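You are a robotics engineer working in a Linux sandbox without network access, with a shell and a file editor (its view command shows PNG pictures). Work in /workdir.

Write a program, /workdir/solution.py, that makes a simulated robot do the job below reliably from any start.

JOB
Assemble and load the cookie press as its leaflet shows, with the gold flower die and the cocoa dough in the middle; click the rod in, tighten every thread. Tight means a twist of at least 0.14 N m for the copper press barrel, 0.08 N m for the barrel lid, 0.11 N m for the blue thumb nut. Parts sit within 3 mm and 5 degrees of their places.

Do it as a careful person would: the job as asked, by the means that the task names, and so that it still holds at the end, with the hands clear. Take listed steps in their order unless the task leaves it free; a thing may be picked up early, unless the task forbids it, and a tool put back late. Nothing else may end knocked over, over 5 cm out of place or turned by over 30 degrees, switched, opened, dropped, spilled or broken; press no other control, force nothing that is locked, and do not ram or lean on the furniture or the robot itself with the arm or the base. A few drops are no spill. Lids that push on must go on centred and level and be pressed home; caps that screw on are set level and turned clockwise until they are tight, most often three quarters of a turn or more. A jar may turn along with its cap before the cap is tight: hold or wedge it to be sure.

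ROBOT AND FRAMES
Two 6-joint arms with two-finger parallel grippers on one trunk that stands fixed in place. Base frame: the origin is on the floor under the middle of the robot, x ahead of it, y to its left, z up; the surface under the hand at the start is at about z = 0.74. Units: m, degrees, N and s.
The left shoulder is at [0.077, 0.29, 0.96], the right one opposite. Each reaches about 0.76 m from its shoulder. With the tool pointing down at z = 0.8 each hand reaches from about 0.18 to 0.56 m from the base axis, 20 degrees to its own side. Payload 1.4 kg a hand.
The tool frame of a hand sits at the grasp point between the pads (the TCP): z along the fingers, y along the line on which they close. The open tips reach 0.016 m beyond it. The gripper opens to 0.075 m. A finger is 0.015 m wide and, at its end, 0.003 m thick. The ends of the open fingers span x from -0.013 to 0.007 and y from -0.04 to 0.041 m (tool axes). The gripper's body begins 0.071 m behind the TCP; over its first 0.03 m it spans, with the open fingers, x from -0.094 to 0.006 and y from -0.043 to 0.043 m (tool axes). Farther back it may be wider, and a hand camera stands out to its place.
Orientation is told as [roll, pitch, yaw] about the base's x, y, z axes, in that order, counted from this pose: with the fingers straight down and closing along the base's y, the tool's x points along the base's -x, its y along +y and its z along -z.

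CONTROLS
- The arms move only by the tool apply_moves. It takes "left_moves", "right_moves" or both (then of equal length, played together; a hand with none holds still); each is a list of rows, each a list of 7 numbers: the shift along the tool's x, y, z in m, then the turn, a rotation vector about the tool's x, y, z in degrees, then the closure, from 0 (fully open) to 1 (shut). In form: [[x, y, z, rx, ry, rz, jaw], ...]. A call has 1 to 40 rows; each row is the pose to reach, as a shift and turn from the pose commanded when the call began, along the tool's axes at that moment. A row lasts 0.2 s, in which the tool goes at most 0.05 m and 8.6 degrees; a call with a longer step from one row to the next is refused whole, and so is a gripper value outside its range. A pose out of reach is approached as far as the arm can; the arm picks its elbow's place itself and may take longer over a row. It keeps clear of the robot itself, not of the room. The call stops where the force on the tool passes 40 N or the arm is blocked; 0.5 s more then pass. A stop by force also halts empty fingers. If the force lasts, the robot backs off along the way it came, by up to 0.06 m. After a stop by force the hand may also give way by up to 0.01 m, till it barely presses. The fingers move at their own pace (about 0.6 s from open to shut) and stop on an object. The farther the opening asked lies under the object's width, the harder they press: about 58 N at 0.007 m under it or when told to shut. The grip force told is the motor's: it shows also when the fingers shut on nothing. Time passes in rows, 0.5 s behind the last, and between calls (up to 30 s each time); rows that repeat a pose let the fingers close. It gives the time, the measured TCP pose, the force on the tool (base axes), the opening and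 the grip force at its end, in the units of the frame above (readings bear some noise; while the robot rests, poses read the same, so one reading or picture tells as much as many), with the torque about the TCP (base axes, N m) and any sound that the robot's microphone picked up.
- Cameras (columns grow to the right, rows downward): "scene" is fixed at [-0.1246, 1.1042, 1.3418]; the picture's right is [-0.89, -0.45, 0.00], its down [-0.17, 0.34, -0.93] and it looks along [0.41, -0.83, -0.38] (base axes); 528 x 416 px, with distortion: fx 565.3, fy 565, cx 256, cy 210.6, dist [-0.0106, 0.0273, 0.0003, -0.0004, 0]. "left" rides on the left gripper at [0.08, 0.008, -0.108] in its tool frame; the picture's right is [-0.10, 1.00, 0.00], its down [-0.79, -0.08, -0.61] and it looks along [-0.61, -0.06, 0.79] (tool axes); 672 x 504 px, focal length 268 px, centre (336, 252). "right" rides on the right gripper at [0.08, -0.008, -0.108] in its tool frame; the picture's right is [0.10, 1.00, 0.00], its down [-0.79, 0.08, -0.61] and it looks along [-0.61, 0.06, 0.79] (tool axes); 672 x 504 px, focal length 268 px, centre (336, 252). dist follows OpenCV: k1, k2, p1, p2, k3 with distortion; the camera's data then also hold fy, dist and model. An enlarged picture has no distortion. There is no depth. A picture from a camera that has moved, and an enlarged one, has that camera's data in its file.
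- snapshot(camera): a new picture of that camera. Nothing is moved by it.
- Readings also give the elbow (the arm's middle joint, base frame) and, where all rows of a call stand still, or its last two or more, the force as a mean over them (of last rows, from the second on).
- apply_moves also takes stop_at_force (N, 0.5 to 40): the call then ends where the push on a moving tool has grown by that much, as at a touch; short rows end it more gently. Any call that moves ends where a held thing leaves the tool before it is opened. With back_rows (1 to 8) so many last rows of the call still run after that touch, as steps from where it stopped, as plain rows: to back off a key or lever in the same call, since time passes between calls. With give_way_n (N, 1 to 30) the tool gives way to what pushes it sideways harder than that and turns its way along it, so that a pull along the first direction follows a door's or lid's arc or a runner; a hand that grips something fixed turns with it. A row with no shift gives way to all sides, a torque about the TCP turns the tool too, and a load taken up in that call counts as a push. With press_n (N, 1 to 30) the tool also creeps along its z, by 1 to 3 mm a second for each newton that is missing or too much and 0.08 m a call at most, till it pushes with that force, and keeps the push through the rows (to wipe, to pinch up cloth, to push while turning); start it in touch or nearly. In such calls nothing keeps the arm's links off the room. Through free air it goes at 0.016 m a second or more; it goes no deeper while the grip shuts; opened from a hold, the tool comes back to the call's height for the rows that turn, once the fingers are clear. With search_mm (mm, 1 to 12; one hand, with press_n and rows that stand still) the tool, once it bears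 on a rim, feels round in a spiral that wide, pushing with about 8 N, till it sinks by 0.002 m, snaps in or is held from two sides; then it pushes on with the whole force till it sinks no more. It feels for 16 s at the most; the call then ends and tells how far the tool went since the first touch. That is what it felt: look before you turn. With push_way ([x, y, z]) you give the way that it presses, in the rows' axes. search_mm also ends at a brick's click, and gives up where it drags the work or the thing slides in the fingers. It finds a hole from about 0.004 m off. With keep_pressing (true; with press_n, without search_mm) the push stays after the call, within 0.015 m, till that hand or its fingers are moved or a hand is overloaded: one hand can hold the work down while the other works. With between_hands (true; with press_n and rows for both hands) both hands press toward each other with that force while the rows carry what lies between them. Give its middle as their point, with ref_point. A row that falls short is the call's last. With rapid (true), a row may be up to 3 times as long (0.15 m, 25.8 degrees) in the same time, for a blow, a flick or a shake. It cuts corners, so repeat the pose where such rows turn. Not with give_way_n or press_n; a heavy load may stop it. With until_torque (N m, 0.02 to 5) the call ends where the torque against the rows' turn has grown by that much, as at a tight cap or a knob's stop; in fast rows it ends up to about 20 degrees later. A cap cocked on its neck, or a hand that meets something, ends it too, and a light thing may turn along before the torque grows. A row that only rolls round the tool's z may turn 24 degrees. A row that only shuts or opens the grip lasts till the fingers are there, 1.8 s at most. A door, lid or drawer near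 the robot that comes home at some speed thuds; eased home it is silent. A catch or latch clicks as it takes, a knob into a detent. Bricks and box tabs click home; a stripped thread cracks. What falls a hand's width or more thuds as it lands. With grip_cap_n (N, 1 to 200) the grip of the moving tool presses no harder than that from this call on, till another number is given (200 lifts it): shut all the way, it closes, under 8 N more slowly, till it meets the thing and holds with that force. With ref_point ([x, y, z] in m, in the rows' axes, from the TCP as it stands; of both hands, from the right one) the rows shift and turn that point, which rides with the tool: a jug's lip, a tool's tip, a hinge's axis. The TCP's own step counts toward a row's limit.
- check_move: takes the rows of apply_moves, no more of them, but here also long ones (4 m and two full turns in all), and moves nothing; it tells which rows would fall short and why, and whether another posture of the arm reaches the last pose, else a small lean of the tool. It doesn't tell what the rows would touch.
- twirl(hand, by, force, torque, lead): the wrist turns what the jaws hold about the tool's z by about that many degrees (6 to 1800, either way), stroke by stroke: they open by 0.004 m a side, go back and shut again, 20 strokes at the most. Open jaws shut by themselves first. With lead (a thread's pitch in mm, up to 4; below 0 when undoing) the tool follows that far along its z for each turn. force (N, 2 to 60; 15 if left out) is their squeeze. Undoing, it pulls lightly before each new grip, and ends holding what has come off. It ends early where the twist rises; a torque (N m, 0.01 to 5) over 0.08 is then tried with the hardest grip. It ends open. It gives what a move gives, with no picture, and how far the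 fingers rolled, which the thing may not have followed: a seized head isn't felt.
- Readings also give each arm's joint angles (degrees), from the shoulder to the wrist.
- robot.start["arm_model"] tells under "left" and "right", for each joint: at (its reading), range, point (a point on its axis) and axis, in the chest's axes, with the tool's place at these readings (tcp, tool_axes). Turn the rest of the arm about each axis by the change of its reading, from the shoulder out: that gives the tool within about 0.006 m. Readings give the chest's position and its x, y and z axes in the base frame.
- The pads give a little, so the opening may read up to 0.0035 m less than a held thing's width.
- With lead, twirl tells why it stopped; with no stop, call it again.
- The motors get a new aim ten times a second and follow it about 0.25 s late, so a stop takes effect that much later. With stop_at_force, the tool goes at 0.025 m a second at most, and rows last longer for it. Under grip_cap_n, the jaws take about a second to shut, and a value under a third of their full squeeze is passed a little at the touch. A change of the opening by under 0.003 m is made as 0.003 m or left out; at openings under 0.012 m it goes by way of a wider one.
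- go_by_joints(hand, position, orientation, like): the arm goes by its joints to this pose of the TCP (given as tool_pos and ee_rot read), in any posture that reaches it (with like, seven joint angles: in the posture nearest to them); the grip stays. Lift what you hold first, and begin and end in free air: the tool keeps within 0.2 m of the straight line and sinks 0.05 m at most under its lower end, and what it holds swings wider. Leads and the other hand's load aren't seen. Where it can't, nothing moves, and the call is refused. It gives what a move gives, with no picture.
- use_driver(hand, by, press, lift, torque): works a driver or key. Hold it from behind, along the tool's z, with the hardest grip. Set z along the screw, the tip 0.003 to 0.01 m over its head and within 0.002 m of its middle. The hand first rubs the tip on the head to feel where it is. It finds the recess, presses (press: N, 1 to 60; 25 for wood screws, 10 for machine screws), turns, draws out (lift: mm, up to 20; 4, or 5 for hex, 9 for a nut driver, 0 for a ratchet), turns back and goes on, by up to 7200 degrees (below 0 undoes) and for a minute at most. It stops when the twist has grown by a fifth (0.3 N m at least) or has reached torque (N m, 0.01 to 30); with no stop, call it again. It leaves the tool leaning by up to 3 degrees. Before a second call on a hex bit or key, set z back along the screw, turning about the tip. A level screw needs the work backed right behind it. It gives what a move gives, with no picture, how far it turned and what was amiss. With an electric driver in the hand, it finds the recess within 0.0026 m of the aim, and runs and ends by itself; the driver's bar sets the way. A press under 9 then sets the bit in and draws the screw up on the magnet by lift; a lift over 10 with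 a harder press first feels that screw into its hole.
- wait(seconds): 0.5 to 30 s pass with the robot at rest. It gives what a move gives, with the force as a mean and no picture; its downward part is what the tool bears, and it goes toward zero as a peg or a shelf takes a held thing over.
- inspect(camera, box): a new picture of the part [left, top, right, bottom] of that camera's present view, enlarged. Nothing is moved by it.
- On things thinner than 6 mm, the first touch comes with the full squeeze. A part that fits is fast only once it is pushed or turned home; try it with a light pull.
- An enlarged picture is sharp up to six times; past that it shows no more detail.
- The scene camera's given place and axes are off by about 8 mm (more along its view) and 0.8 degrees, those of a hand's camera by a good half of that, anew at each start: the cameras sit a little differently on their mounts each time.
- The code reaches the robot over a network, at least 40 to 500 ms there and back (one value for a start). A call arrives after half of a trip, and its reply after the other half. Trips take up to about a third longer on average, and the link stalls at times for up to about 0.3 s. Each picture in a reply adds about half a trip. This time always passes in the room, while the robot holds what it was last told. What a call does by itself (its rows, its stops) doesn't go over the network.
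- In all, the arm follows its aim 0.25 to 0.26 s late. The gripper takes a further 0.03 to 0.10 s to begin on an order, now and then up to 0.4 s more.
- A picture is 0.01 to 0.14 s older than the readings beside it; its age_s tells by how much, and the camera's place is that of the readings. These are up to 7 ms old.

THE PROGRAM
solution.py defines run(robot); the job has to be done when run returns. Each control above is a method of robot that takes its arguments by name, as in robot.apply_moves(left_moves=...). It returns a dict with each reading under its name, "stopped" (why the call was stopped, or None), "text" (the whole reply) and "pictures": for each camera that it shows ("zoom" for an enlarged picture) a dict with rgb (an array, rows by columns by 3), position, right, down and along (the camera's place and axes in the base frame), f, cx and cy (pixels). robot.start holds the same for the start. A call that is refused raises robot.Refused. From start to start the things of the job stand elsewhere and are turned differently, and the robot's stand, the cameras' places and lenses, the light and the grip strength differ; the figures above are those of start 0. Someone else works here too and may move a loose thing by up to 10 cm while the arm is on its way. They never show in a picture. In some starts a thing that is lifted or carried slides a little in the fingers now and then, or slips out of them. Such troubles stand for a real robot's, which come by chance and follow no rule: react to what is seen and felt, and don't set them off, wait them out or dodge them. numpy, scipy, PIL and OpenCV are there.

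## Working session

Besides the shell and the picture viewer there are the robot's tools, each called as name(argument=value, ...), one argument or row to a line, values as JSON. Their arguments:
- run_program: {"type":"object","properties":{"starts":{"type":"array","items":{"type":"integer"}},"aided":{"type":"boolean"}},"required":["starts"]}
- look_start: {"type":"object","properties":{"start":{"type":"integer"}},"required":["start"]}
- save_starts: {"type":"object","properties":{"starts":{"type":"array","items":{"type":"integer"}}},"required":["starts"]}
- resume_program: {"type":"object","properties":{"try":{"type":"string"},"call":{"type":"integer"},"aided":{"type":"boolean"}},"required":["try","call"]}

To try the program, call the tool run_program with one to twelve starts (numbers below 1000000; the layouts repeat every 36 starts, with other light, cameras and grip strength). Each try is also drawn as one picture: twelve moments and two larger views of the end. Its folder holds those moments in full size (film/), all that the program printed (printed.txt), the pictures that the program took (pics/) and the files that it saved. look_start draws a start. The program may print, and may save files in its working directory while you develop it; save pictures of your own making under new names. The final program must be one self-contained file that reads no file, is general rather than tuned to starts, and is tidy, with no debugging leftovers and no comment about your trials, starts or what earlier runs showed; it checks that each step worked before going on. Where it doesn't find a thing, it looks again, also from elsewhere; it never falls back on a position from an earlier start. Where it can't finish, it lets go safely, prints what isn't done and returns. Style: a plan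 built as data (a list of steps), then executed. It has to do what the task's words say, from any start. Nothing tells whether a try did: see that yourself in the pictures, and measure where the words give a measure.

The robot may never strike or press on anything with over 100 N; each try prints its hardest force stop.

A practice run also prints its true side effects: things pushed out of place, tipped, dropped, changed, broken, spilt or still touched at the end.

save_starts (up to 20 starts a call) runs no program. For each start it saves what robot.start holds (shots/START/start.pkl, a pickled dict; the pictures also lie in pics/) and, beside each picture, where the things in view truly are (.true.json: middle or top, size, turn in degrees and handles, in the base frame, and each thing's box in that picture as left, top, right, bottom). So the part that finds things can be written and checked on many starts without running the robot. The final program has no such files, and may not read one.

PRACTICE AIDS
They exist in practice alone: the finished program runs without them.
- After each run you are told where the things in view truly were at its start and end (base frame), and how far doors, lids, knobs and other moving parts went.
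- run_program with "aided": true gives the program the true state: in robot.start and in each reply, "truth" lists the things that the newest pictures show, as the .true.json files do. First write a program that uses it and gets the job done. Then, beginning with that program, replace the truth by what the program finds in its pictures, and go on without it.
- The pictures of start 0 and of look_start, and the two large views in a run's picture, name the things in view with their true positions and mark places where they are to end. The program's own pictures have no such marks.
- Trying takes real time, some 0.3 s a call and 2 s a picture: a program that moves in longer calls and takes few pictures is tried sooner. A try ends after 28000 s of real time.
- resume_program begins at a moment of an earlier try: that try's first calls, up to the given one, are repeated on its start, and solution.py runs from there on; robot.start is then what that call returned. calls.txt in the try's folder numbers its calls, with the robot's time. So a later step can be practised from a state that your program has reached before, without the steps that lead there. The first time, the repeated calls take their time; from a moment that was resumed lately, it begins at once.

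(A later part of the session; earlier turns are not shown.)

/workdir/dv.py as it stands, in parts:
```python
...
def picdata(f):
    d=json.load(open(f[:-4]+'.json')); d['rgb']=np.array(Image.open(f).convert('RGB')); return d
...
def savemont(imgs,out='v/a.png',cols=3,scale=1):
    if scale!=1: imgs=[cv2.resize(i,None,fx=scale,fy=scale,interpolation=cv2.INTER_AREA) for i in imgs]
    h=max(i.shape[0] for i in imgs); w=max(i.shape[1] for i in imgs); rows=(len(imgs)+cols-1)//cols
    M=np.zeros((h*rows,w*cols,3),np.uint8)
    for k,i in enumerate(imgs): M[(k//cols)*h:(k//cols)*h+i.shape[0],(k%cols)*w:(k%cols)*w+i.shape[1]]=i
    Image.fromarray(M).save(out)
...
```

```bash
cd /workdir && python3 - <<'E'
from dv import *
R='runs/130_start204/pics/'
fs=['068_zoom','075_zoom','082_left','090_left','092_zoom','093_zoom']
savemont([picdata(R+f+'.png')['rgb'] for f in fs])
E
cat src/eyes.py src/world.py
```

```text
# --- Surveying and searching ------------------------------------------------------------------------------------------

# Joint angles from which the cameras between them see the whole table.
SURVEY = {
    "left": [(2, 14, 76, 71, 101, -87), (60, -7, 109, 74, 119, -69), (13, 2, 91, 80, 92, -13),
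             (12, 23, 65, 81, 83, -13), (38, -6, 85, 81, 98, 21), (-3, 8, 88, 77, 81, 34),
             (22, -10, 101, 81, 87, 39), (40, 11, 85, 80, 94, 73), (3, 20, 61, 80, 74, 83),
             (10, 46, 58, 76, 90, 55), (45, 45, 58, 76, 100, -40), (-11, 45, 60, 80, 75, -80)],
    "right": [(45, 1, 101, 51, 112, -82), (62, 8, 82, 64, 114, -80), (20, 11, 72, 78, 87, -47),
              (37, 20, 69, 76, 88, -16), (41, 37, 41, 81, 76, 37), (34, 28, 60, 81, 66, 50),
              (39, 18, 76, 79, 80, 50), (13, 9, 88, 70, 60, 53), (58, 20, 66, 74, 90, 54),
              (35, 46, 58, 76, 90, 55), (57, 45, 58, 76, 100, -40), (22, 45, 60, 80, 75, -80)],
}
STOCK = ["die holder", "plate", "cocoa", "honey", "honey", "foot", "lid", "nut", "barrel", "rod holder", "handle",
         "piston"]
FROM_AFAR = np.array([0.003, 0.003, 0.0015, 0.01, 0.01, 0.12])
DIE_SEATS = [pose([x, 0, 0.02]) for x in (-0.08, 0, 0.08)]


def sighting(picture, thing, fit):
    return picture, thing, apply(inv(picture.T), thing.middle(fit.T))


class Eyes:
    """Finding the things on the table."""

    def __init__(self, world):
        self.world = world

    def look_round(self, arm, postures):
        """Pictures from those of the postures that are clear of everything."""
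        pictures = []
        self.world.park(self.world.other(arm))
        for q in np.radians(postures):
            if not arm.held:
                arm.open_on_the_way(0.075)
            if self.world.clearance(arm, q[None])[0] > 0.03:
                self.world.travel(arm, arm.chain.forward(q))
                pictures.append(arm.picture())
        return pictures

    def landmark(self, thing, pictures):
        """Sightings of a thing in pictures whose poses are still some degrees off: those that mostly agree."""
        found = []
        for picture in pictures:
            for T, score in patches([picture], LOOKS[thing.name], 2):
                way = T[:3, 3] - picture.T[:3, 3]
                side = unit(np.cross(way, UP))
                thing.T = T
                fit = self.world.find(picture, thing, [0.004, 0.004, 0.06 * np.linalg.norm(way), 0.04, 0.04, 0.04],
                                      np.array([side, np.cross(unit(way), side), unit(way)]).T, count=2)
                if fit and fit.support > 0.55:
                    found.append((picture, fit, score * (fit.support - 0.5)))
        thing.T = None
        if not found:
            return []
        places = np.array([fit.T[:2, 3] for _, fit, _ in found])
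        near = spatial.distance.cdist(places, places) < 0.045
        agreed = near[np.argmax(near @ [weight for _, _, weight in found])]
        thing.T = pose([*np.median(places[agreed], 0), TABLE])
        return [sighting(picture, thing, fit) for (picture, fit, _), ok in zip(found, agreed) if ok]

    def fits(self, thing, T, pictures, count):
        """Fits of a thing, put at T, in the pictures that show that place best."""
        i, j = np.rint((T[:2, 3] - GRID[0, 0]) / CELL).astype(int).clip(8, np.array(GRID.shape[:2]) - 9)
        weights = [from_above(picture, 0.012)[1][i - 8:i + 9, j - 8:j + 9].min() for picture in pictures]
        thing.T = T
        found = [(pictures[k], self.world.find(pictures[k], thing, FROM_AFAR, count=1))
                 for k in np.argsort(weights)[::-1][:count] if weights[k] > 0]
        return [(picture, fit) for picture, fit in found if fit]

    def weigh(self, thing, guess, pictures):
        """How well the edges bear out a thing near a guessed pose, and the pose that they agree on."""
        found = [fit for _, fit in self.fits(thing, guess, pictures, 5)]
        if not found:
            return 0.0, guess
        turn = np.median([rotvec(fit.T[:3, :3] @ guess[:3, :3].T)[2] for fit in found])
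        shift = np.median([thing.middle(fit.T) for fit in found], 0) - thing.middle(guess)
        agreed = shifted(turned(guess, turn * UP, thing.middle(guess)), shift * [1, 1, 0])
        return np.mean([fit.merit for fit in found]), agreed

    def search(self, thing, pictures, near=None, fallen=False):
        """Find a thing by its colour and check it by its edges; near is a place and a distance to keep to."""
        look, before = LOOKS[thing.name], thing.T
        taken = [other for other in self.world.standing([thing]) if other.name not in BEDS.get(thing.name, ())
                 and not (thing.name == "foot" and other in self.world.pressed)]
        best = look.least, None
        for T, score in patches(pictures, look, 10, near):
            if any(other.distance(T[:3, 3] + look.height * UP) < 0.004 for other in taken):
                continue
            T = shifted(T, self.world.ground(thing, T[:3, 3]) * UP)
            tries = [self.weigh(thing, T @ lie, pictures) for lie in look.lies]
            if fallen and max(tries, key=first)[0] < 0.8:
                tries += [self.weigh(thing, T @ lie, pictures) for lie in look.fallen]
            tries.append(self.weigh(thing, max(tries, key=first)[1], pictures))
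            best = max(best, *[(merit + 0.2 * score, T) for merit, T in tries], key=first)
            if best[0] > 0.88:
                break
        thing.T = before
        if best[1] is not None:
            self.world.move(thing, best[1])
        return best[1] is not None

    def look_for(self, thing):
        """Find a thing again, from those postures first that look at where it was.

        If it does not show, it may have pushed a loose part aside and lie in that one's place."""
        last, pictures = thing.middle(), []

        def askance(arm, posture):
            seen = apply(inv(arm.chain.forward(np.radians(posture)) @ arm.mount), last)
            return np.linalg.norm(seen[:2]) / max(seen[2], 0.01) + 4 * np.linalg.norm(seen)

        views = {arm: sorted(SURVEY[arm.side], key=lambda posture: askance(arm, posture)) for arm in self.world.arms}
        nearer, farther = sorted(views, key=lambda arm: (bool(arm.held), askance(arm, views[arm][0])))
        for arm, postures, near in ((nearer, views[nearer][:4], (last, 0.14)),
                                    (nearer, views[nearer][4:], (last, 0.25)),
                                    (farther, views[farther], None)):
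            pictures += self.look_round(arm, postures)
            if not pictures:
                continue
            if self.search(thing, pictures, near, True):
                return True
            for other in self.world.loose_round(thing, 0.14):
                self.search(other, pictures, (other.middle(), 0.1))
            if self.search(thing, pictures, near, True):
                return True
        return False

    def take_stock(self, pictures):
        """Calibrate the arms and find everything in the pictures. Gives the names of what is missing."""
        world = self.world
        world.things = [Thing(name) for name in ("foot", "lid", "nut")]
        sightings = [seen for thing in world.things for seen in self.landmark(thing, pictures)]
        if len(sightings) < 8:
            return ["foot"]
        world.calibrate(sightings, pictures)
        world.things, missing = [], []
        for name in STOCK:
            thing = Thing(name)
            if name == "die holder":
                thing.body += [(DIE, seat) for seat in DIE_SEATS]
            bed = [other for other in world.things if other.name in BEDS.get(name, ())]
            if not self.search(thing, pictures, (bed[0].T[:3, 3], 0.075) if bed else None):
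                missing.append(name)
                continue
            world.things.append(thing)
            if name == "die holder":
                self.sort_dies(thing, pictures)
            if name == "rod holder":
                world.things.append(Thing("rod", shifted(thing.T, 0.008 * UP)))
        marks = [thing for thing in world.things if thing.name not in ("rod", "barrel", "plate", "die holder")]
        world.calibrate([sighting(picture, thing, fit) for thing in marks
                         for picture, fit in self.fits(thing, thing.T, pictures, 24) if fit.support > 0.55], pictures)
        for thing in world.things:
            if thing.name in ("barrel", "plate", "die holder"):
                self.search(thing, pictures, (thing.middle(), 0.03))
        if not missing:
            world.named("rod").T[:2, 3] = world.named("rod holder").T[:2, 3]
        self.map_table(pictures)
        return missing

    def sort_dies(self, holder, pictures):
        """Tell the gold die from the other two on their holder."""
        gold = colour_map(pictures, LOOKS["die"].height, LOOKS["die"].colour)[0]
        seats = [holder.T @ seat for seat in DIE_SEATS]
        seats.sort(key=lambda T: -gold[np.linalg.norm(GRID - T[:2, 3], axis=-1) < 0.02].mean())
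        holder.body = holder.body[:1]
        self.world.things += [Thing(name, T) for name, T in zip(("die", "other die", "other die"), seats)]

    def map_table(self, pictures):
        """The table's outline, and blocks for whatever else stands on it: a large one is the leaflet, leaning back."""
        share, weight = colour_map(pictures, 0.0, bare)
        free = cv2.morphologyEx(np.uint8(share > 0.5), cv2.MORPH_OPEN, np.ones((5, 5)))
        labels, _ = ndimage.label(free)
        top = labels == np.argmax(np.bincount(labels[labels > 0]))
        self.world.table = spatial.ConvexHull(GRID[top]).equations
        known = np.zeros(top.shape, np.uint8)
        for thing in self.world.things:
            cells = np.int32((thing.corners()[:, :2] - GRID[0, 0]) / CELL)
            cv2.fillConvexPoly(known, cv2.convexHull(cells[:, ::-1].copy()), 1)
        unknown = cv2.dilate(known, np.ones((7, 7))) == 0
        rest = unknown & (share < 0.3) & (weight > 0.05) & (self.world.inside(GRID) > 0.006)
        labels, count = ndimage.label(cv2.morphologyEx(np.uint8(rest), cv2.MORPH_OPEN, np.ones((9, 9))))
        for cells in (GRID[labels == k + 1] for k in range(count)):
            plan = cells[spatial.ConvexHull(cells).vertices] * 1000
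            height = 265 if np.ptp(cells[:, 1]) > 0.25 and len(cells) * CELL ** 2 > 0.025 else 45
            base = np.c_[plan, np.zeros(len(plan))]
            corners = np.vstack([base, base + [0.55 * height, 0, height]])
            self.world.things.append(Thing("clutter", pose(TABLE * UP), [Block(corners)]))


# --- The table and what stands on it ----------------------------------------------------------------------------------

# Changes of the joint angles that raise the hand.
LIFTS = np.radians([(0, -8, 0, 4, 0, 0), (0, -8, -8, 12, 0, 0), (0, -18, 0, 6, 0, 0), (0, -18, -14, 20, 0, 0),
                    (0, -30, 0, 5, 0, 0), (0, -30, -20, 20, 0, 0), (0, -45, -10, 10, 0, 0)])


class Thing:
    """Something on the table: a list of (shape, pose) pairs and the pose T of the whole."""

    def __init__(self, name, T=None, shapes=None):
        self.name, self.T = name, T
        self.body = [(shape, np.eye(4)) for shape in shapes or SHAPES[name]]
        self.grip, self.screwed = None, 0.0

    def solids(self, T=None):
        T = self.T if T is None else T
        return [(shape, T @ at) for shape, at in self.body]

    def corners(self, T=None):
        return np.vstack([apply(at, shape.corners) for shape, at in self.solids(T)])

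    def middle(self, T=None):
        corners = self.corners(T)
        return (corners.min(0) + corners.max(0)) / 2

    def distance(self, points):
        return np.min([shape.distance(apply(inv(at), points)) for shape, at in self.solids()], 0)


class World:
    """What the robot knows of the table, and moves that keep clear of it."""

    def __init__(self, robot):
        self.robot = robot
        self.left, self.right = self.arms = [Arm(robot, "left"), Arm(robot, "right")]
        self.things, self.pressed, self.shunned = [], [], []
        self.shelf = Thing("shelf", np.eye(4))
        self.table = None

    def named(self, name):
        return next(thing for thing in self.things if thing.name == name)

    def heard(self, sound):
        return any(sound in arm.heard for arm in self.arms)

    def on_press(self, point, within=0.03):
        return bool(self.pressed) and np.linalg.norm((point - self.pressed[0].T[:3, 3])[:2]) < within

    def top(self):
        """How high the press reaches."""
        return max(thing.corners()[:, 2].max() for thing in self.pressed)

    def move(self, thing, T):
        """Note a thing's new pose. The foot takes along what is built on it; being round, it shows no turn."""
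        for rider in self.pressed[1:] if thing.name == "foot" else []:
            rider.T = pose(T[:3, 3], rot(swing(thing.T[:3, 2], T[:3, 2]))) @ shifted(rider.T, -thing.T[:3, 3])
        thing.T = T

    def press(self):
        """The foot and all that is built on it, as one thing."""
        whole = Thing("press", self.pressed[0].T, [FOOT])
        whole.body = [(shape, inv(whole.T) @ T) for thing in self.pressed for shape, T in thing.solids()]
        return whole

    def inside(self, points):
        """How far the points lie within the table's outline."""
        return -(points[..., :2] @ self.table[:, :2].T + self.table[:, 2]).max(-1)

    def ground(self, thing, point):
        """The height above the table at which a thing would stand at a point."""
        for bed in self.standing():
            if bed.name in BEDS.get(thing.name, ()) and bed.distance(np.r_[point[:2], TABLE + 0.002]) < 0:
                return BEDS[thing.name][bed.name]
        return 0.0

    def other(self, arm):
        return self.right if arm is self.left else self.left

    def standing(self, ignore=()):
        return [thing for thing in self.things if thing.T is not None and thing.grip is None and thing not in ignore]

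    def loose_round(self, thing, within):
        """The parts that lie loose on the table within a distance of a thing, the nearest first."""
        others = [other for other in self.standing([thing] + self.pressed) if other.name in LOOSE]
        gaps = [(other.distance(thing.corners()).min(), other) for other in others]
        return [other for distance, other in sorted(gaps, key=first) if distance < within]

    def clearance(self, arm, q, width=None, ignore=(), alone=False):
        """Least distance of the arm from all else for each posture in q; alone omits its load and the other arm."""
        centres, radii = arm.balls(q, width)
        guard = np.r_[radii[:-9] + 0.02, radii[-9] + 0.002]
        over_table = (centres[..., 2] - radii - TABLE + 0.006).min(-1)
        room = np.minimum(over_table, (self.shelf.distance(centres[..., :-8, :]) - guard).min(-1))
        if not alone:
            room = np.minimum(room, self.apart(arm, q, width, self.other(arm).q) - 0.005)
        if arm.held and not alone:
            tool = arm.chain.forward(q)
            corners = carried(tool, arm.held.corners(arm.held.grip))
            room = np.minimum(room, corners[..., 2].min(-1) - TABLE + 0.01)
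            centres, radii = np.concatenate([centres, corners], -2), np.r_[radii, np.zeros(corners.shape[-2])]
        for thing in self.standing(ignore):
            corners = thing.corners()
            near = np.all((centres > corners.min(0) - 0.08) & (centres < corners.max(0) + 0.08), -1)
            if near.any():
                distance = np.full(near.shape, 0.08)
                distance[near] = thing.distance(centres[near])
                room = np.minimum(room, (distance - radii).min(-1))
        return room

    def apart(self, arm, q, width, others):
        """Least distance of the arm from the other one, whose joint angles are given."""
        (mine, radii), (theirs, sizes) = arm.balls(q, width), self.other(arm).balls(others)
        distance = np.linalg.norm(mine[..., radii > 0.003, None, :] - theirs[sizes > 0.003], axis=-1)
        return (distance - radii[radii > 0.003, None] - sizes[sizes > 0.003]).min((-1, -2))

    def ways_up(self, arm, q):
        """Joint paths that lift the hand from a posture, the lowest first: straight up, or by raising the arm."""
        ways = [np.array([q, np.clip(q + lift, arm.chain.low + 0.03, arm.chain.high - 0.03)]) for lift in LIFTS]
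        straight = np.array([shifted(arm.chain.forward(q), height * UP) for height in np.arange(1, 9) * 0.03])
        path, room = arm.chain.solve(straight)
        ways += [np.vstack([q, path[:count]]) for count in (2, 4, 6, 8) if room[:count].min() > 0.03]
        return [q[None]] + sorted(ways, key=lambda way: arm.chain.forward(way[-1])[2, 3])

    def ways_round(self, arm, q):
        """Joint paths that lift the hand from a posture after the sidestep that leaves it the most room to rise."""
        steps = [length * heading(angle) + rise * UP
                 for length in (0.03, 0.06, 0.1) for rise in (0, 0.03) for angle in range(0, 360, 30)]
        up = np.outer(np.arange(1, 9) * 0.025, UP)
        shifts = np.array([np.vstack([np.outer(np.arange(1, 7) / 6, step), step + up]) for step in steps])
        tool = arm.chain.forward(q)
        paths, room = arm.chain.solve(np.array([[shifted(tool, shift) for shift in way] for way in shifts]))
        clear = np.where(room > 0.03, self.clearance(arm, paths), [-1] * 6 + [0.015] * 8).clip(max=0.03)
        step = np.vstack([q, paths[np.argmax(clear.min(1) + clear.mean(1)), :6]])
        return [np.vstack([step[:-1], way]) for way in self.ways_up(arm, step[-1])]

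    def route(self, arm, ups, downs):
        """The first clear joint path from a way up to a way down, else the least tight one, and the room it lacks."""
        ends, best = self.clearance(arm, np.array([ups[0][0], downs[0][0]])), (np.inf, None)
        for a, b in sorted(np.ndindex(len(ups), len(downs)), key=lambda ab: (max(ab), sum(ab))):
            via = np.vstack([ups[a], downs[b][::-1]])
            path = np.vstack([np.linspace(p, n, int(np.abs(n - p).max() / 0.035) + 2)[1:]
                              for p, n in zip(via, via[1:])])
            at = arm.chain.forward(path)[:, :3, 3]
            gone = np.cumsum(np.linalg.norm(np.diff(at, axis=0, prepend=[arm.tool[:3, 3]]), axis=1))
            wanted = np.minimum(np.minimum(ends[0] + 0.15 * gone, ends[1] + 0.15 * (gone[-1] - gone)) - 0.002, 0.022)
            clear = self.clearance(arm, path)
            if clear.min() > min(*ends, 0.006) - 0.003:
                best = min(best, ((wanted - clear).max(), path), key=first)
            if best[0] <= 0:
                break
        return best

    def travel(self, arm, goal, speed=0.035):
        """Go to a pose by the joints, over or round what is in the way. A pose with no way to it is shunned later."""
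        end, room = arm.chain.solve(goal)
        if room < -0.02:
            raise Trouble(f"the {arm.side} arm cannot reach there")
        ups, downs = self.ways_up(arm, arm.q), self.ways_up(arm, end)
        lack, path = self.route(arm, ups, downs)
        if lack > 0.008:
            lack, path = self.route(arm, ups + self.ways_round(arm, arm.q), downs + self.ways_round(arm, end))
        if path is None:
            self.shunned.append(goal)
            raise Trouble(f"the {arm.side} arm has no free way")
        if arm.adrift and self.clearance(arm, arm.q[None])[0] > 0.012:
            arm.regain_aim()
        arm.follow(path, speed if lack < 0.008 else speed / 2)
        arm.expect_free()
        if arm.adrift and self.clearance(arm, end[None])[0] > 0.012:
            arm.regain_aim()
            arm.follow([end], speed)

    def park(self, arm):
        goal = pose(arm.base + 0.25 * heading(25 * arm.sign) + 0.98 * UP, hand_axes(25 * arm.sign))
        if gap(arm.tool, goal)[0] > 0.03:
            self.travel(arm, goal)

    def covers(self, picture, thing):
        """Solids that may hide a part of the thing, in the camera's frame."""
        back = inv(picture.T)
        pixels = picture.project(apply(back, thing.corners(self.pose_of(thing))))
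        found = list(picture.hand)
        for other in self.things:
            if other is not thing and other.T is not None and not (thing.name == "press" and other in self.pressed):
                for shape, T in other.solids(back @ self.pose_of(other)):
                    theirs = picture.project(apply(T, shape.corners))
                    if np.all(theirs.max(0) > pixels.min(0) - 8) and np.all(theirs.min(0) < pixels.max(0) + 8):
                        found.append((shape, T))
        other = self.other(picture.arm)
        return found + [(shape, back @ T) for shape, T in other.hand_solids() + self.shelf.solids()]

    def pose_of(self, thing):
        for arm in self.arms:
            if arm.held is thing:
                thing.T = arm.tool @ thing.grip
        return thing.T

    def find(self, picture, thing, spread, axes=np.eye(3), guess=None, count=3, only=()):
        """Fit a thing, or only some of its shapes, near where it should be. The fit's T is in the base frame.

        spread tells how far it may be off along and about the axes."""
        guess = self.pose_of(thing) if guess is None else guess
        back = inv(picture.T)
        body = [solid for solid in thing.body if not only or solid[0] in only]
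        left_out = [solid for solid in thing.solids(back @ guess) if only and solid[0] not in only]
        covers = self.covers(picture, thing) + left_out
        fit = locate(picture, body, back @ guess, back @ pose(thing.middle(guess), axes), spread, covers, count)
        if fit:
            fit.T = picture.T @ fit.T
        return fit

    def calibrate(self, sightings, pictures):
        """Joint offsets, the arms' stands and the things' places from sightings.

        A sighting is a picture, a thing, and the thing's middle in the camera's frame."""
        things = list({id(thing): thing for _, thing, _ in sightings}.values())
        which = np.array([things.index(thing) for _, thing, _ in sightings])
        side = np.array([self.arms.index(picture.arm) for picture, _, _ in sightings])
        readings = np.array([picture.reading for picture, _, _ in sightings])
        seen = np.array([point for _, _, point in sightings])
        middles = np.array([thing.middle() for thing in things])
        sizes = np.array([np.ptp(thing.corners(), axis=0).max() for thing in things])[which]
        far = np.linalg.norm(seen, axis=1)
        doubt = np.tile([0.035] * 6 + [0.003] * 3 + [0.006] * 2 + [0.004] * 3, 2)

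        def errors(x):
            places = middles + np.c_[x[28:].reshape(-1, 2), np.zeros(len(things))]
            miss = np.zeros(seen.shape)
            for k, arm in enumerate(self.arms):
                offsets, chain, mount = arm.corrected(x[14 * k:14 * k + 14])
                T = chain.forward(readings[side == k] + offsets) @ mount
                ways = places[which[side == k]] - T[:, :3, 3]
                miss[side == k] = np.einsum("nji,nj->ni", T[:, :3, :3], ways) - seen[side == k]
            deep = np.sum(miss * seen, 1) / far
            across = (miss - deep[:, None] * seen / far[:, None]) / (0.0005 + 0.002 * far[:, None])
            return np.r_[across.ravel(), deep / (0.001 + 0.0015 * far ** 2 / sizes)], x[:28] / doubt

        x = np.r_[self.left.errors, self.right.errors, np.zeros(2 * len(things))]
        for scale in (20, 5, 2, 1.5):
            weights = 1 / np.sqrt(1 + (errors(x)[0] / scale) ** 2)
            x = optimize.least_squares(lambda x: np.concatenate([e * w for e, w in zip(errors(x), (weights, 1))]), x,
                                       x_scale=0.01, max_nfev=8).x
        for arm, found in zip(self.arms, x[:28].reshape(2, 14)):
            arm.errors = found
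            arm.offsets, arm.chain, arm.mount = arm.corrected(found)
        for thing, shift in zip(things, x[28:].reshape(-1, 2)):
            thing.T = shifted(thing.T, [*shift, 0])
        for picture in pictures:
            picture.arm.place(picture)
```

View /workdir/v/a.png

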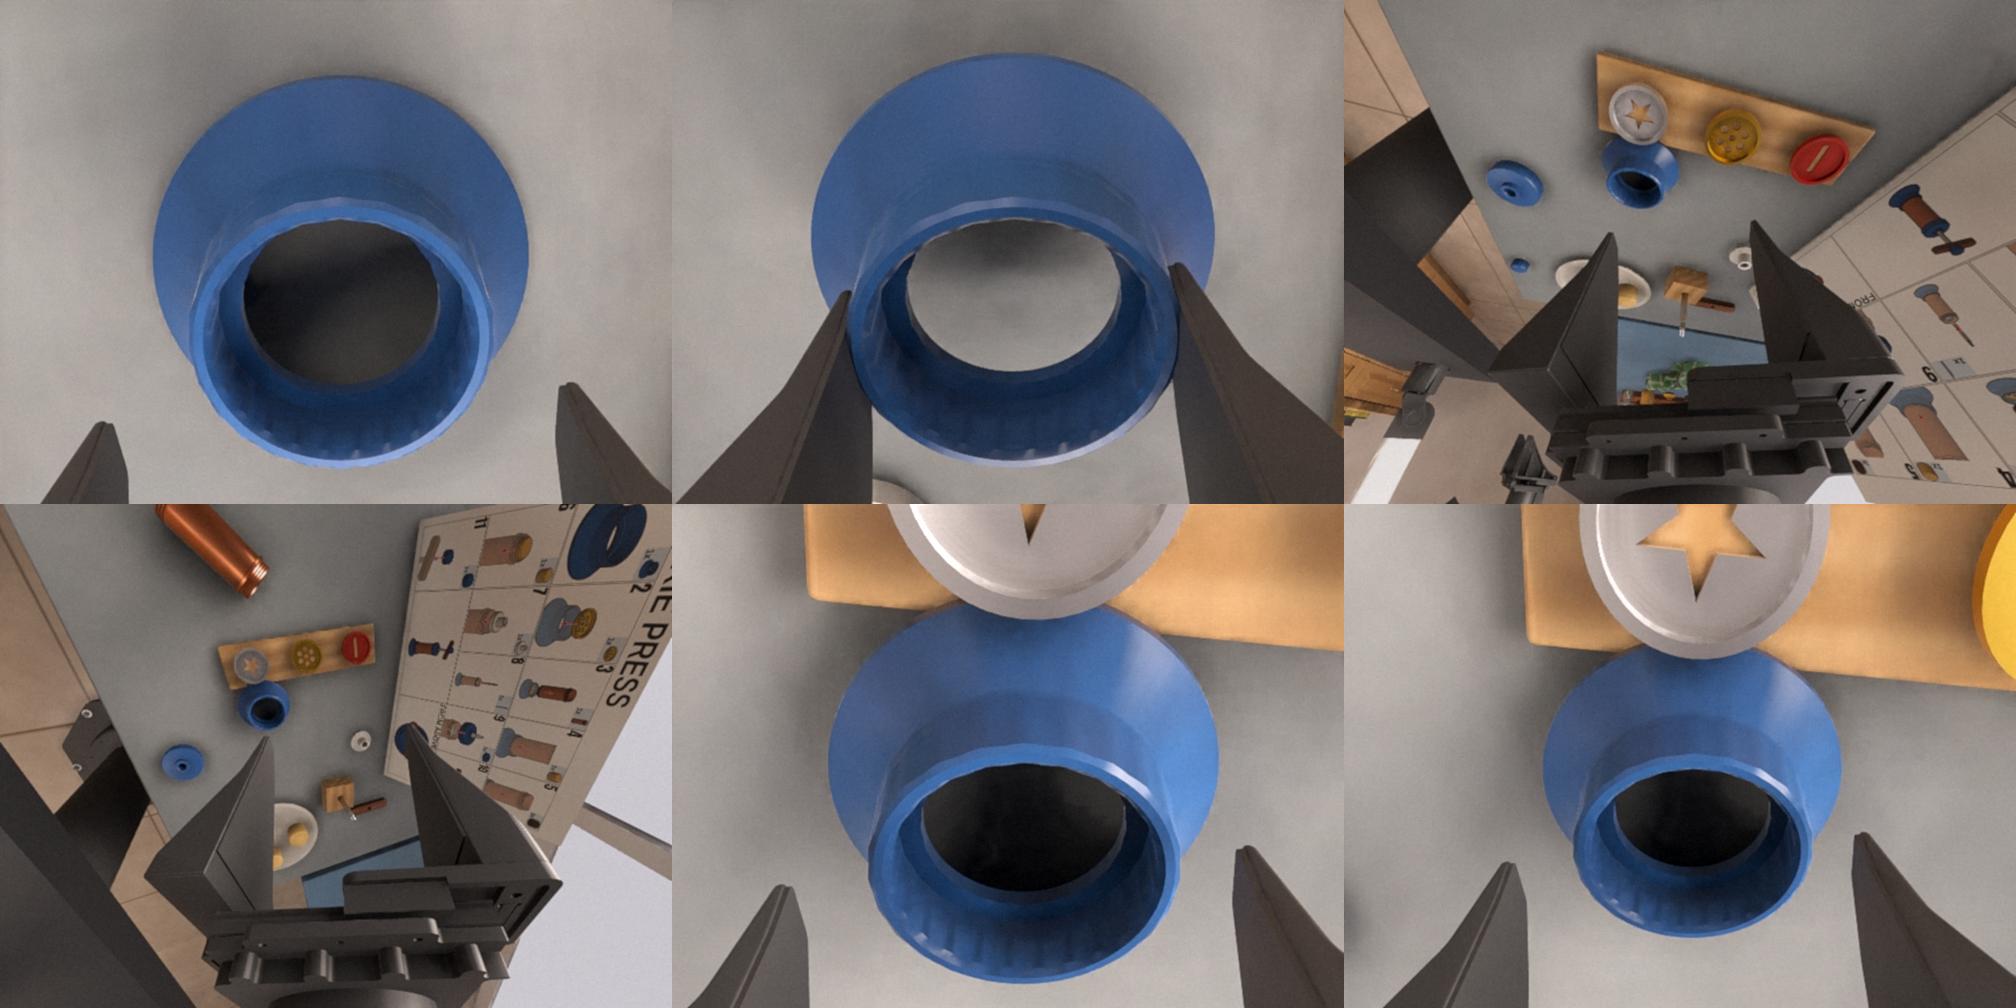

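```bash
cd /workdir && sed -n '/^def locate/,$p' src/edges.py; cat src/parts.py | sed -n 1,125p
```

```text
def locate(picture, body, guess, frame, spread, covers=(), count=3):
    """Fit a rigid body, a list of (shape, pose), to the picture's edges.

    guess is its likely pose; spread gives how far it may be off along and about the axes of frame."""
    spread = np.asarray(spread, float)

    def placed(x):
        T = frame @ pose(x[:3], rot(x[3:])) @ inv(frame) @ guess
        return T, [(shape, T @ at) for shape, at in body]

    fits, solids = [], placed(np.zeros(6))[1]
    expected = visible_edges(picture, solids, covers)
    for shift, step in likely_shifts(picture, solids, expected, frame, spread[:3], count):
        x = np.r_[shift, np.zeros(3)]
        reaches = [int(r) for r in np.rint(np.geomspace(max(2 * step, 2 + picture.zoom), 2, 7))] + [2, 2]
        for k, reach in enumerate(reaches):
            T, solids = placed(x)
            poses = [at for _, at in solids]
            if k in (0, 4):
                owner, points, tangents = visible_edges(picture, solids, covers)
            if len(owner) < 12:
                break
            pixels, normals = edge_pixels(picture, poses, owner, points, tangents)
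            offset, sure = nearest_edges(picture, pixels, normals, reach)
            weight = sure / (1 + (offset / (0.3 * reach)) ** 2)
            seen = np.einsum("nij,nj->ni", np.array(poses)[owner, :3, :3], points) + np.array(poses)[owner, :3, 3]
            pull = np.c_[normals, -np.sum(normals * seen[:, :2], 1) / seen[:, 2]] * picture.f / seen[:, 2:]
            J = np.hstack([pull @ frame[:3, :3], np.cross(seen - apply(frame, x[:3]), pull) @ frame[:3, :3]])
            noise = (0.2 * reach) ** 2 + (6e-5 * picture.f / seen[:, 2].mean()) ** 2
            weight = weight / noise * min(0.5, 60 / len(weight))
            H = J.T @ (weight[:, None] * J) + np.diag(spread ** -2)
            x = x + np.linalg.solve(H, J.T @ (weight * offset) - x / spread ** 2)
        else:
            near = math.hypot(0.85, 1.8e-4 * picture.f / seen[:, 2].mean())
            support = np.sum(sure * np.exp(-0.5 * (offset / near) ** 2)) / max(len(owner), 0.4 * len(expected[0]))
            length = 3.0 * len(owner) * seen[:, 2].mean() / picture.f
            fits.append(Fit(placed(x)[0], support, length, np.sum((x / spread) ** 2)))
    return best_of(fits)


# --- How each part is handled -----------------------------------------------------------------------------------------

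SPINS = np.arange(0, 360, 15)
TURNS = spun(np.eye(4), SPINS)
LEANS = -10, 0, 10, 20, 27, 34, 40, 45, 50


def top_grasps(tip, leans):
    """Tool poses in an upright part's frame, with the lowest corner of the fingers at the height tip."""
    grasps = []
    for lean in leans:
        axes = hand_axes(0, -lean)
        pad = np.array([0.001 + 0.003 * math.sin(math.radians(lean)), 0, 0.012])
        grasps.append(pose([*-(axes @ pad)[:2], tip - (FINGER[:4] @ axes[2]).min() / 1000], axes))
    return np.array(grasps)


def wall_grasps(leans, ahead):
    """Tool poses across the barrel's wall, as high as collar and palm allow, with its axis ahead of the TCP."""
    pad = spatial.ConvexHull(FINGER[:, [0, 2]] / 1000).equations
    collar = np.array([(x, 0, 0.099) for x in np.linspace(-0.011, 0.011, 5)])
    grasps = []
    for lean in leans:
        for flip in (0, math.pi):
            axes = hand_axes(0, -lean) @ rot(flip * UP)
            for height in (0.072, 0.064, 0.056, 0.048):
                grasp = pose(height * UP - ahead * axes[:, 2], axes)
                beside = (apply(inv(grasp), collar)[:, [0, 2]] @ pad[:, :2].T + pad[:, 2]).max(1).min()
                if beside > 0.004 and apply(inv(grasp), BARREL.corners)[:, 2].min() > -0.06:
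                    grasps.append(grasp)
                    break
    return np.array(grasps)


class Part:
    """How a part is handled. Lengths are given in mm, and heights are those of its bottom in the press.

    width, tip, force: where and how hard the fingers hold it (no force: it is brittle).
    lean: how far the hand may lean at the press.
    view: from how far ahead, aside and above the hand looks at the press.
    entry, release, rest: where the part is lined up, between which heights it is let go, and where it comes to lie.
    rise: how far it is lifted to be clear of its place."""

    def __init__(self, shapes, width, tip, force, lean=0, view=(0, 0, 0), entry=0, release=(0, 0), rest=0, rise=30,
                 grasps=None):
        self.shapes, self.force = shapes, force
        self.width, self.tip, self.entry, self.rest, self.rise = np.array([width, tip, entry, rest, rise]) / 1000
        self.view, self.release = np.array(view) / 1000, np.array(release) / 1000
        self.opening = min(self.width + 0.016, 0.075)
        self.grasps = top_grasps(self.tip, LEANS) if grasps is None else grasps
        self.fit = np.degrees(np.arccos(-self.grasps[:, 2, 2])) < lean + 0.5
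        self.turns, self.dislike = np.array([TURNS] * len(self.grasps)), np.zeros((len(self.grasps), 1))


class Dough(Part):
    """A brittle part. Off its side it is taken with the hand leaning far over; if need be, by its other end."""

    def __init__(self):
        super().__init__([DOUGH], 39, 16, None, 34, (0, 50, 0), 141, (124, 128.8),
                         grasps=top_grasps(0.016, (-44, -39) + LEANS + (54,)))
        over = pose(0.0294 * UP, rot([math.pi, 0, 0]))
        self.turns = np.concatenate([self.turns, over @ self.turns], 1)
        self.dislike = np.repeat([0, 20], len(TURNS))


class Tube(Part):
    """A part that is taken across its wall; with the ends of the fingers only where the hand cannot get nearer."""

    def __init__(self, *arguments):
        full, shallow = wall_grasps(range(30, 141, 10), 0.001), wall_grasps((70, 90, 110), 0.009)
        super().__init__(*arguments, np.vstack([full, shallow]))
        self.dislike[len(full):] = 5


class Bar(Part):
    """A part that is not round. It can be taken by an end too, and swings into line as the fingers close on it."""

    def __init__(self, *arguments):
        super().__init__(*arguments)
        pivots = [np.eye(4)] * len(self.grasps) + [pose([-0.028, 0, 0])] * 4
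        self.grasps = np.array(pivots) @ np.vstack([self.grasps, self.grasps[-4:]])
        self.fit = np.r_[self.fit, [False] * 4]
        angles = np.arange(-45, 46, 15)
        ends = spun(np.eye(4), (0, 180))
        self.turns = np.array([[end @ turn @ inv(at) for end in ends for turn in spun(at, angles)] for at in pivots])
        self.dislike = np.tile(np.abs(angles), 2) / 10


class Thread:
    """A thread: pitch and seat of its part (mm), turns, and the grasp, grip, push and twist that tighten it."""

    def __init__(self, pitch, seat, turns, tip, lean, force, push, twist):
        self.pitch, self.seat, self.turns = pitch / 1000, seat / 1000, turns
        self.force, self.push, self.twist = force, push, twist
        self.grasp = top_grasps(tip / 1000, [lean])[0]


PARTS = {
    "foot": Part([FOOT], 57, 19, 30),
    "die": Part([DIE], 47, 2.5, 20, 20, (0, 60, 0), 36.5, (30.5, 35), 17),
    "barrel": Tube([BARREL], 48, 103.5, FULL_GRIP, 62, (0, 75, 12), 36.5, (25, 34.5), 30, 50),
    "honey": Dough(),
    "cocoa": Dough(),
    "piston": Part([PISTON], 18, 15, 25, 20, (0, 50, 0), 141, (120, 130), 108.2),
    "rod": Part([SHAFT, SQUARE, STUD], 10, 45, FULL_GRIP, 50, (0, 15, 30), 138, (123, 128.5), 121, 50),
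    "lid": Part([LID], 56.4, 7, 30, 27, (40, 0, 0), 204, (126, 135), 131),
    "handle": Bar([HANDLE], 20, 4, 30, 27, (0, 28, 0), 216.5, (194, 198.5), 191),
    "nut": Part([NUT], 25.4, 5, 25, 27, (28, 0, 0), 216.5, (206, 212), 209.7),
}
THREADS = {
    "barrel": Thread(3, 23.8, 2, 103.5, 0, 40, 12, 0.25),
    "lid": Thread(3, 124.5, 2, 5, -10, 40, 12, 0.2),
    "nut": Thread(1, 203.5, 6, 5, 0, 35, 0, 0.25),
}
LOOSE = "barrel", "piston", "lid", "handle", "nut"
STANDS = {"plate": [PLATE], "rod holder": [ROD_HOLDER], "die holder": [DIE_HOLDER], "other die": [DIE],
          "shelf": [SHELF]}
SHAPES = {**STANDS, **{name: part.shapes for name, part in PARTS.items()}}
# What may overlap what, seen from above, and how high above the table it then stands.
BEDS = {"honey": {"plate": 0.0037}, "cocoa": {"plate": 0.0037}, "die": {"die holder": 0.02},
        "die holder": {"die": 0, "other die": 0}, "plate": {"honey": 0, "cocoa": 0}, "rod holder": {"rod": 0}}
WHOLE_PRESS = [Turned([(0, 0), (40, 0), (29, 16), (29, 147), (0, 147)], [], []),
               Turned([(0, 0), (12, 0), (12, 215), (0, 215)], [], [])]
```

```bash
cd /workdir && cat src/planner.py; cat src/shapes.py
```

```text
# --- Choosing arms, grasps and places ---------------------------------------------------------------------------------

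# Tool poses, counted from the foot, in which a hand holds the rod from the side.
HOLDS = np.array([pose(0.158 * UP, hand_axes(yaw, -lean)) @ pose([0, 0, -0.008])
                  for yaw in range(0, 360, 10) for lean in (86, 92)])
HOLD_WAY = 0.06


def azimuth(way):
    return math.degrees(math.atan2(way[1], way[0]))


class Move:
    """One way to carry a part: the arm, the part's pose as it is taken, the grasp, and the pose it is brought to."""

    def __init__(self, cost, arm=None, start=None, grasp=None, end=None):
        self.cost, self.arm, self.start, self.grasp, self.end = cost, arm, start, grasp, end


class Planner:
    """Chooses arms, grasps and places."""

    def __init__(self, world):
        self.world = world
        self.site = None

    def awkwardness(self, arm, tools, rise, width, ignore=()):
        """A cost for each tool pose; infinite where it, or the pose that much above it, is out of the question."""
        flat = tools.reshape(-1, 4, 4)
        both = np.stack([flat, flat + pose(rise * UP) - np.eye(4)])
        q, room = arm.chain.solve(both)
        room = room.min(0)
        sight = np.linspace(PAD, arm.mount[:3, 3], 8)[1:5]
        cost = np.full(len(flat), np.inf)
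        fit = np.flatnonzero((room > 0.05) & (flat[:, 2, 2] < 0.1))
        if len(fit):
            clear = self.world.clearance(arm, q[:, fit], width, ignore=ignore, alone=True).min(0)
            lean = np.degrees(np.arccos(-flat[fit, 2, 2].clip(-1, 1)))
            camera = (both[1, fit] @ arm.mount)[:, 0, 3]
            farther = both[1, fit]
            farther[:, :2, 3] += 0.01 * unit(farther[:, :2, 3] - arm.base[:2])
            points = carried(flat[fit], sight)
            blind = np.any([other.distance(points).min(1) < 0.003 for other in self.world.standing(ignore)], 0)
            tight = 0.02 / np.maximum(clear, 0.001) + 0.15 / room[fit] + 6 * (arm.chain.solve(farther)[1] < 0.03)
            bent = (lean / 20) ** 2 + 0.3 * q[0, fit, 5] ** 2 + 0.7 * (q[0, fit, 4] - math.pi / 2) ** 2
            cost[fit] = np.where(clear > 0.003, tight + bent + 100 * np.maximum(0.18 - camera, 0) + 3 * blind, np.inf)
        for goal in self.world.shunned:
            cost += 8 * (np.linalg.norm((both - goal)[..., :3, :] * [1, 1, 1, 20], axis=(-1, -2)).min(0) < 0.7)
        return cost.reshape(tools.shape[:-2])

    def handling(self, arm, thing, T):
        """For each of the part's grasps: the cost of holding it at T, and the best turn of T about its own axis."""
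        part = PARTS[thing.name]
        poses = T @ part.turns
        ignore = [thing] + (self.world.pressed if self.world.on_press(thing.middle(T)) else [])
        cost = self.awkwardness(arm, poses @ part.grasps[:, None], part.rise, opening_for(thing), ignore) + part.dislike
        return cost.min(1), poses[np.arange(len(poses)), cost.argmin(1)]

    def fitting(self, arm, thing, ends):
        """For each of the part's grasps: the cost of putting it into the press, and the best pose at its entry."""
        part = PARTS[thing.name]
        rise = max(self.world.top() - ends[0, 2, 3], 0) + 0.012
        cost = self.awkwardness(arm, ends @ part.grasps[:, None], rise, part.opening, [thing] + self.world.pressed)
        cost[~part.fit] = np.inf
        return cost.min(1), ends[cost.argmin(1)]

    def best_move(self, thing, starts, ends):
        """The cheapest pairing of what handling or fitting gave for each arm."""
        moves = [Move(here[k] + there[k], arm, start[k], grasp, end[k])
                 for arm, (here, start), (there, end) in zip(self.world.arms, starts, ends)
                 for k, grasp in enumerate(PARTS[thing.name].grasps)]
        return min(moves, key=lambda move: move.cost)

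    def each_arm(self, method, *arguments):
        return [method(arm, *arguments) for arm in self.world.arms]

    def free_spots(self, thing, obstacles, margin, edge, spacing):
        """Points of the table that keep a margin from the obstacles, and a distance from its edge."""
        points = GRID[::spacing, ::spacing].reshape(-1, 2)
        points = np.c_[points, np.full(len(points), TABLE + 0.003)]
        room = np.min([other.distance(points) for other in obstacles if other is not thing], 0)
        return points[(self.world.inside(points) > edge) & (room > margin)] - 0.003 * UP

    def lies(self, thing, worker):
        """Poses on free spots of the table, handy for the working arm, in which a part can be left."""
        half = {"barrel": 0.03, "handle": 0.03}.get(thing.name, thing.body[0][0].radius)
        spots = self.free_spots(thing, self.world.standing(), half + 0.018, half + 0.033, 6)
        spots = spots[np.linalg.norm(spots - self.site, axis=1) > 0.09 + half]
        far = [np.linalg.norm(spots - arm.base, axis=1) for arm in (worker, self.world.other(worker))]
        order, chosen = np.argsort(np.abs(far[0] - 0.4) + np.maximum(far[1] - 0.48, 0) * 0.5), []
        for spot in spots[order]:
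            if len(chosen) < 14 and all(np.linalg.norm(spot - other) > 0.035 for other in chosen):
                chosen.append(spot)
        if thing.name not in ("barrel", "handle"):
            return [pose(spot) for spot in chosen]
        flat = LOOKS[thing.name].lies[0]
        yaws = np.arange(-90, 91, 30)
        found = [T @ flat for spot in chosen for T in spun(pose(spot), azimuth(worker.base - spot) + yaws)]
        others = self.world.standing([thing])
        return [T for T in found if min(other.distance(thing.corners(T)).min() for other in others) > 0.012
                and self.world.inside(thing.corners(T)).min() > 0.025]

    def detour(self, thing, worker, ends):
        """The best move to a free spot from which the part can be brought to the ends; its cost counts both legs."""
        starts, best = self.each_arm(self.handling, thing, thing.T), Move(np.inf)
        for lie in self.lies(thing, worker):
            there = self.each_arm(self.handling, thing, lie)
            move = self.best_move(thing, starts, there)
            move.cost = 3.5 + 0.3 * move.cost + self.best_move(thing, there, ends).cost
            best = min(best, move, key=lambda move: move.cost)
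        return best

    def way_off(self, thing, worker):
        """The best move to any free spot."""
        grasps = PARTS[thing.name].grasps
        return self.detour(thing, worker, [(np.zeros(len(grasps)), grasps)] * 2)

    def free_way(self, arm, thing, length):
        """The level shift of that length that leaves most room to a hand, and to a thing that may come along."""
        ways = length * np.array([heading(angle) for angle in range(0, 360, 30)])
        ignore = [thing, arm.held] + (self.world.pressed if thing in self.world.pressed else [])
        corners = thing.corners() + ways[:, None]
        room = np.min([other.distance(corners) for other in self.world.standing(ignore)], 0)
        room = np.minimum(room, self.world.inside(corners)).min(1)
        costs = self.awkwardness(arm, np.array([shifted(arm.tool, way) for way in ways]), 0, arm.width, ignore)
        return ways[np.argmin(np.minimum(costs, 100) + 0.1 / np.maximum(room, 0.001))]

    def sweep(self, arm, thing, point, other=None, margin=0.002):
        """The widest range of yaws, clockwise, through which a hand can turn a part at a point.

        other gives the joint angles of the other arm if it is near."""
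        yaws = azimuth(point - arm.base) + np.arange(140, -141, -5)
        q, room = arm.chain.solve(spun(pose(point), yaws) @ THREADS[thing.name].grasp)
        width = PARTS[thing.name].opening
        ignore = [thing] + [near for near in self.world.standing()
                            if np.linalg.norm((near.middle() - point)[:2]) < 0.03]
        good = (room > 0.03 + 6 * margin) & (self.world.clearance(arm, q, width, ignore=ignore, alone=True) > 0.012)
        if other is not None:
            good &= self.world.apart(arm, q, width, other) > 0.012
        runs, count = ndimage.label(good)
        return yaws[runs == np.argmax(np.bincount(runs[good]))][1:-1] if count else yaws[:0]

    def hold(self, worker, point, handles, margin=0.002):
        """For each yaw of the handle: the cost and the pose of the other hand's best hold of the rod.

        The fingers pass under the handle only from its side."""
        holder, nut = self.world.other(worker), self.world.named("nut")
        tools, costs = pose(point) @ HOLDS, np.full(len(HOLDS), np.inf)
        q, room = holder.chain.solve(np.stack([tools @ pose([0, 0, -back]) for back in (0, 0.02, HOLD_WAY)]))
        gone = [thing for thing in self.world.things if thing.name in PARTS]
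        for k in np.flatnonzero(room.min(0) > 0.03 + 3 * margin):
            clear = self.world.clearance(holder, q[:, k], PARTS["rod"].opening, ignore=gone, alone=True).min()
            strokes = self.sweep(worker, nut, point + PARTS["nut"].rest * UP, q[0, k], margin) if clear > margin else []
            if len(strokes) > 8 + 500 * margin:
                bent = 0.7 * (q[0, k, 4] - math.pi / 2) ** 2
                costs[k] = 80 / len(strokes) + 0.15 / room[:, k].min() + 0.01 / clear + bent
        askew = np.abs(wrap(np.subtract.outer(handles, [azimuth(tool[:3, 2]) for tool in tools]) + 90, 180))
        costs = np.where(askew < 30, costs + (askew / 18) ** 2, np.inf)
        return costs.min(1), tools[costs.argmin(1)]

    def worst_hold(self, worker, site):
        """The cost of holding the rod at a site, however its square comes to be turned; more where room is scant."""
        for margin, penalty in ((0.01, 0), (0.004, 6)):
            cost = self.hold(worker, site, np.arange(0, 180, 10), margin)[0].reshape(2, -1).min(0).max()
            if np.isfinite(cost):
                break
        return cost + penalty

    def reach(self, thing, worker, parts, site=None):
        """The cost of taking a part when its turn comes: with those before it gone, and the press at the site.

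        The rod cannot be put down on the way, so the same hand has to get it into the press."""
        world, now = self.world, self.world.things
        world.things = [other for other in now if other.name != "foot" and other not in parts[:parts.index(thing)]]
        if site is not None:
            world.things.append(Thing("press", pose(site), [FOOT] if thing.name in ("die", "barrel") else WHOLE_PRESS))
        costs = []
        for arm in world.arms:
            cost = self.handling(arm, thing, thing.T)[0]
            if thing.name == "rod" and site is not None:
                ends = pose(site + PARTS["rod"].entry * UP) @ TURNS @ PARTS["rod"].grasps[:, None]
                fitting = self.awkwardness(arm, ends, 0.02, 0.02, world.things[-1:]).min(1)
                cost = cost + fitting - 4 * (arm is not worker)
            costs.append(cost.min() + 4 * (arm is not worker))
        world.things = now
        return min(*costs, np.inf if thing.name == "rod" and site is not None else 60)

    def choose_site(self):
        """Where the press is built, by which arm, and the parts that have to be cleared away from there first."""
        world = self.world
        foot = world.named("foot")
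        parts = [thing for name in list(PARTS)[1:] for thing in world.things if thing.name == name]
        loose = [thing for thing in parts if thing.name in LOOSE]
        spots = self.free_spots(foot, [thing for thing in world.things if thing not in loose], 0.052, 0.052, 4)
        crowd = sum(np.clip((0.1 - thing.distance(spots + 0.005 * UP)) / 0.03, 0, 1.5) for thing in loose)
        ranked = []
        for worker in world.arms:
            far = [np.linalg.norm((spots - arm.base)[:, :2], axis=1) for arm in (worker, world.other(worker))]
            cost = (((far[0] - 0.3) / 0.035) ** 2 + (np.maximum(0.54 - far[1], 0) / 0.03) ** 2
                    + (np.maximum(far[1] - 0.68, 0) / 0.03) ** 2)
            cost += np.maximum(0.3 - spots[:, 0], 0) / 0.03 + np.maximum(0.08 - world.inside(spots), 0) / 0.02
            ranked += [(own + more, own, worker, spot) for own, more, spot in zip(cost, crowd, spots) if own < 12]
        workers = {entry[2] for entry in ranked}
        unhindered = {(thing, arm): self.reach(thing, arm, parts) for thing in parts for arm in workers}
        best, tried = (np.inf,), []
        for _, cost, worker, spot in sorted(ranked, key=first):
            if len(tried) >= 14 and np.isfinite(best[0]) or any(np.linalg.norm(spot - other) < 0.02 for other in tried):
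                continue
            tried.append(spot)
            cost += self.worst_hold(worker, spot)
            setting = spun(pose(spot), SPINS) @ PARTS["foot"].grasps[1]
            cost += 0.3 * self.awkwardness(worker, setting, 0.03, 0.073, loose + [foot]).min()
            in_the_way = []
            for thing in parts if np.isfinite(cost) else []:
                reach = self.reach(thing, worker, parts, spot)
                hindered = reach > unhindered[thing, worker] + 5 or thing.distance(spot + 0.005 * UP) < 0.062
                if thing in loose and hindered:
                    in_the_way.append(thing)
                cost += 0.4 * (unhindered[thing, worker] + 6 if thing in in_the_way else reach)
            best = min(best, (cost, spot, worker, in_the_way), key=first)
        if not np.isfinite(best[0]):
            raise Trouble("there is no room to build the press")
        self.site = best[1]
        return best[2:]


def opening_for(thing):
    return 0.06 if thing.name == "handle" else PARTS[thing.name].opening


# --- The shapes of the things, in mm ----------------------------------------------------------------------------------


def rounded(length, width, radius):
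    a = np.radians([0, 30, 60, 90])
    corner = np.array([length, width]) / 2 - radius + radius * np.stack([np.cos(a), np.sin(a)], 1)
    half = np.vstack([corner, corner[::-1] * [-1, 1]])
    return np.vstack([half, -half])


def rectangle(length, width):
    return np.array([(1, 1), (-1, 1), (-1, -1), (1, -1)]) * [length / 2, width / 2]


def ring(middle, radius):
    loop = [middle + radius * heading(angle) for angle in range(0, 361, 30)]
    return list(zip(loop, loop[1:]))


FOOT = Turned([(39, 0), (40, 0), (40, 3), (28.5, 15.6), (28.5, 32), (27.5, 33), (25.7, 33), (24.5, 31.5), (24.5, 17),
               (20, 17), (20, 13), (25, 13)], [1, 2, 5, 6, 9, 10], [2, 3])
DIE = Turned([(0, 0), (22.5, 0), (23.5, 1), (23.5, 6.8), (20.3, 6.8), (20.3, 1.9), (0, 1.9)], [2, 3, 4, 5], [2])
HOLES = Lines(1000 * DIE.corners,
              sum((ring(1.9 * UP + 10.4 * heading(a), 3.5) for a in range(0, 360, 60)), ring(1.9 * UP, 2.95)))
BARREL = Turned([(22, 0), (23.2, 0), (23.7, 0.9), (23.7, 9), (24, 9.2), (24, 97.5), (26.5, 100), (24, 101), (24, 111.3),
                 (23.3, 112), (22, 112)], [0, 2, 6, 7, 9, 10], [4, 7])
DOUGH = Turned([(0, 0), (18, 0), (19.5, 1.6), (19.5, 25.2), (18.3, 28.6), (10, 29.7), (0, 30)],
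               [], [2], soft=[1, 2, 3, 4])
PISTON = Turned([(0, 0), (19.5, 0), (20.5, 1.4), (20.5, 10), (19.5, 11), (9, 11), (9, 26), (6.35, 26),
                 (5.3, 25), (5.3, 11), (0, 11)], [2, 3, 4, 6, 7, 8], [2, 5])
SHAFT = Turned([(0, 0), (5, 0), (5, 71.9), (0, 71.9)], [1, 2], [1])
SQUARE = prism(rectangle(7.07, 7.07), 72, 82, uprights=True, floor=False)
STUD = Turned([(0, 82.1), (2.85, 82.1), (2.85, 84.5), (2.85, 92.5), (2, 94), (0, 94)], [4], [2, 3])
LID = Turned([(25, 0), (27, 0), (28.2, 1.5), (28.2, 12.8), (26.7, 15.4), (10.9, 15.4), (9.9, 22.3), (6.5, 22.3),
              (5.6, 21.3), (5.6, 12), (25, 12)], [4, 5, 6, 7, 8], [2], soft=[1, 2, 3])
HANDLE = prism(rounded(88, 20, 8), 0, 12, [rectangle(9, 9)])
NUT = Turned([(0, 0), (11.5, 0), (12.6, 1.5), (12.6, 12.7), (11.5, 14.7), (6, 16.8), (0, 17)],
             [], [2], soft=[1, 2, 3, 4, 5])
PLATE = Turned([(0, 0), (62, 0), (83, 8), (83, 11), (76, 11), (60, 3.7), (0, 3.7)], [3], [])
ROD_HOLDER = prism(rectangle(56, 56), 0, 32, uprights=True)
DIE_HOLDER = prism(rectangle(236, 60), 0, 12, uprights=True)
SHELF = prism(rectangle(320, 920), 800, 850)
```

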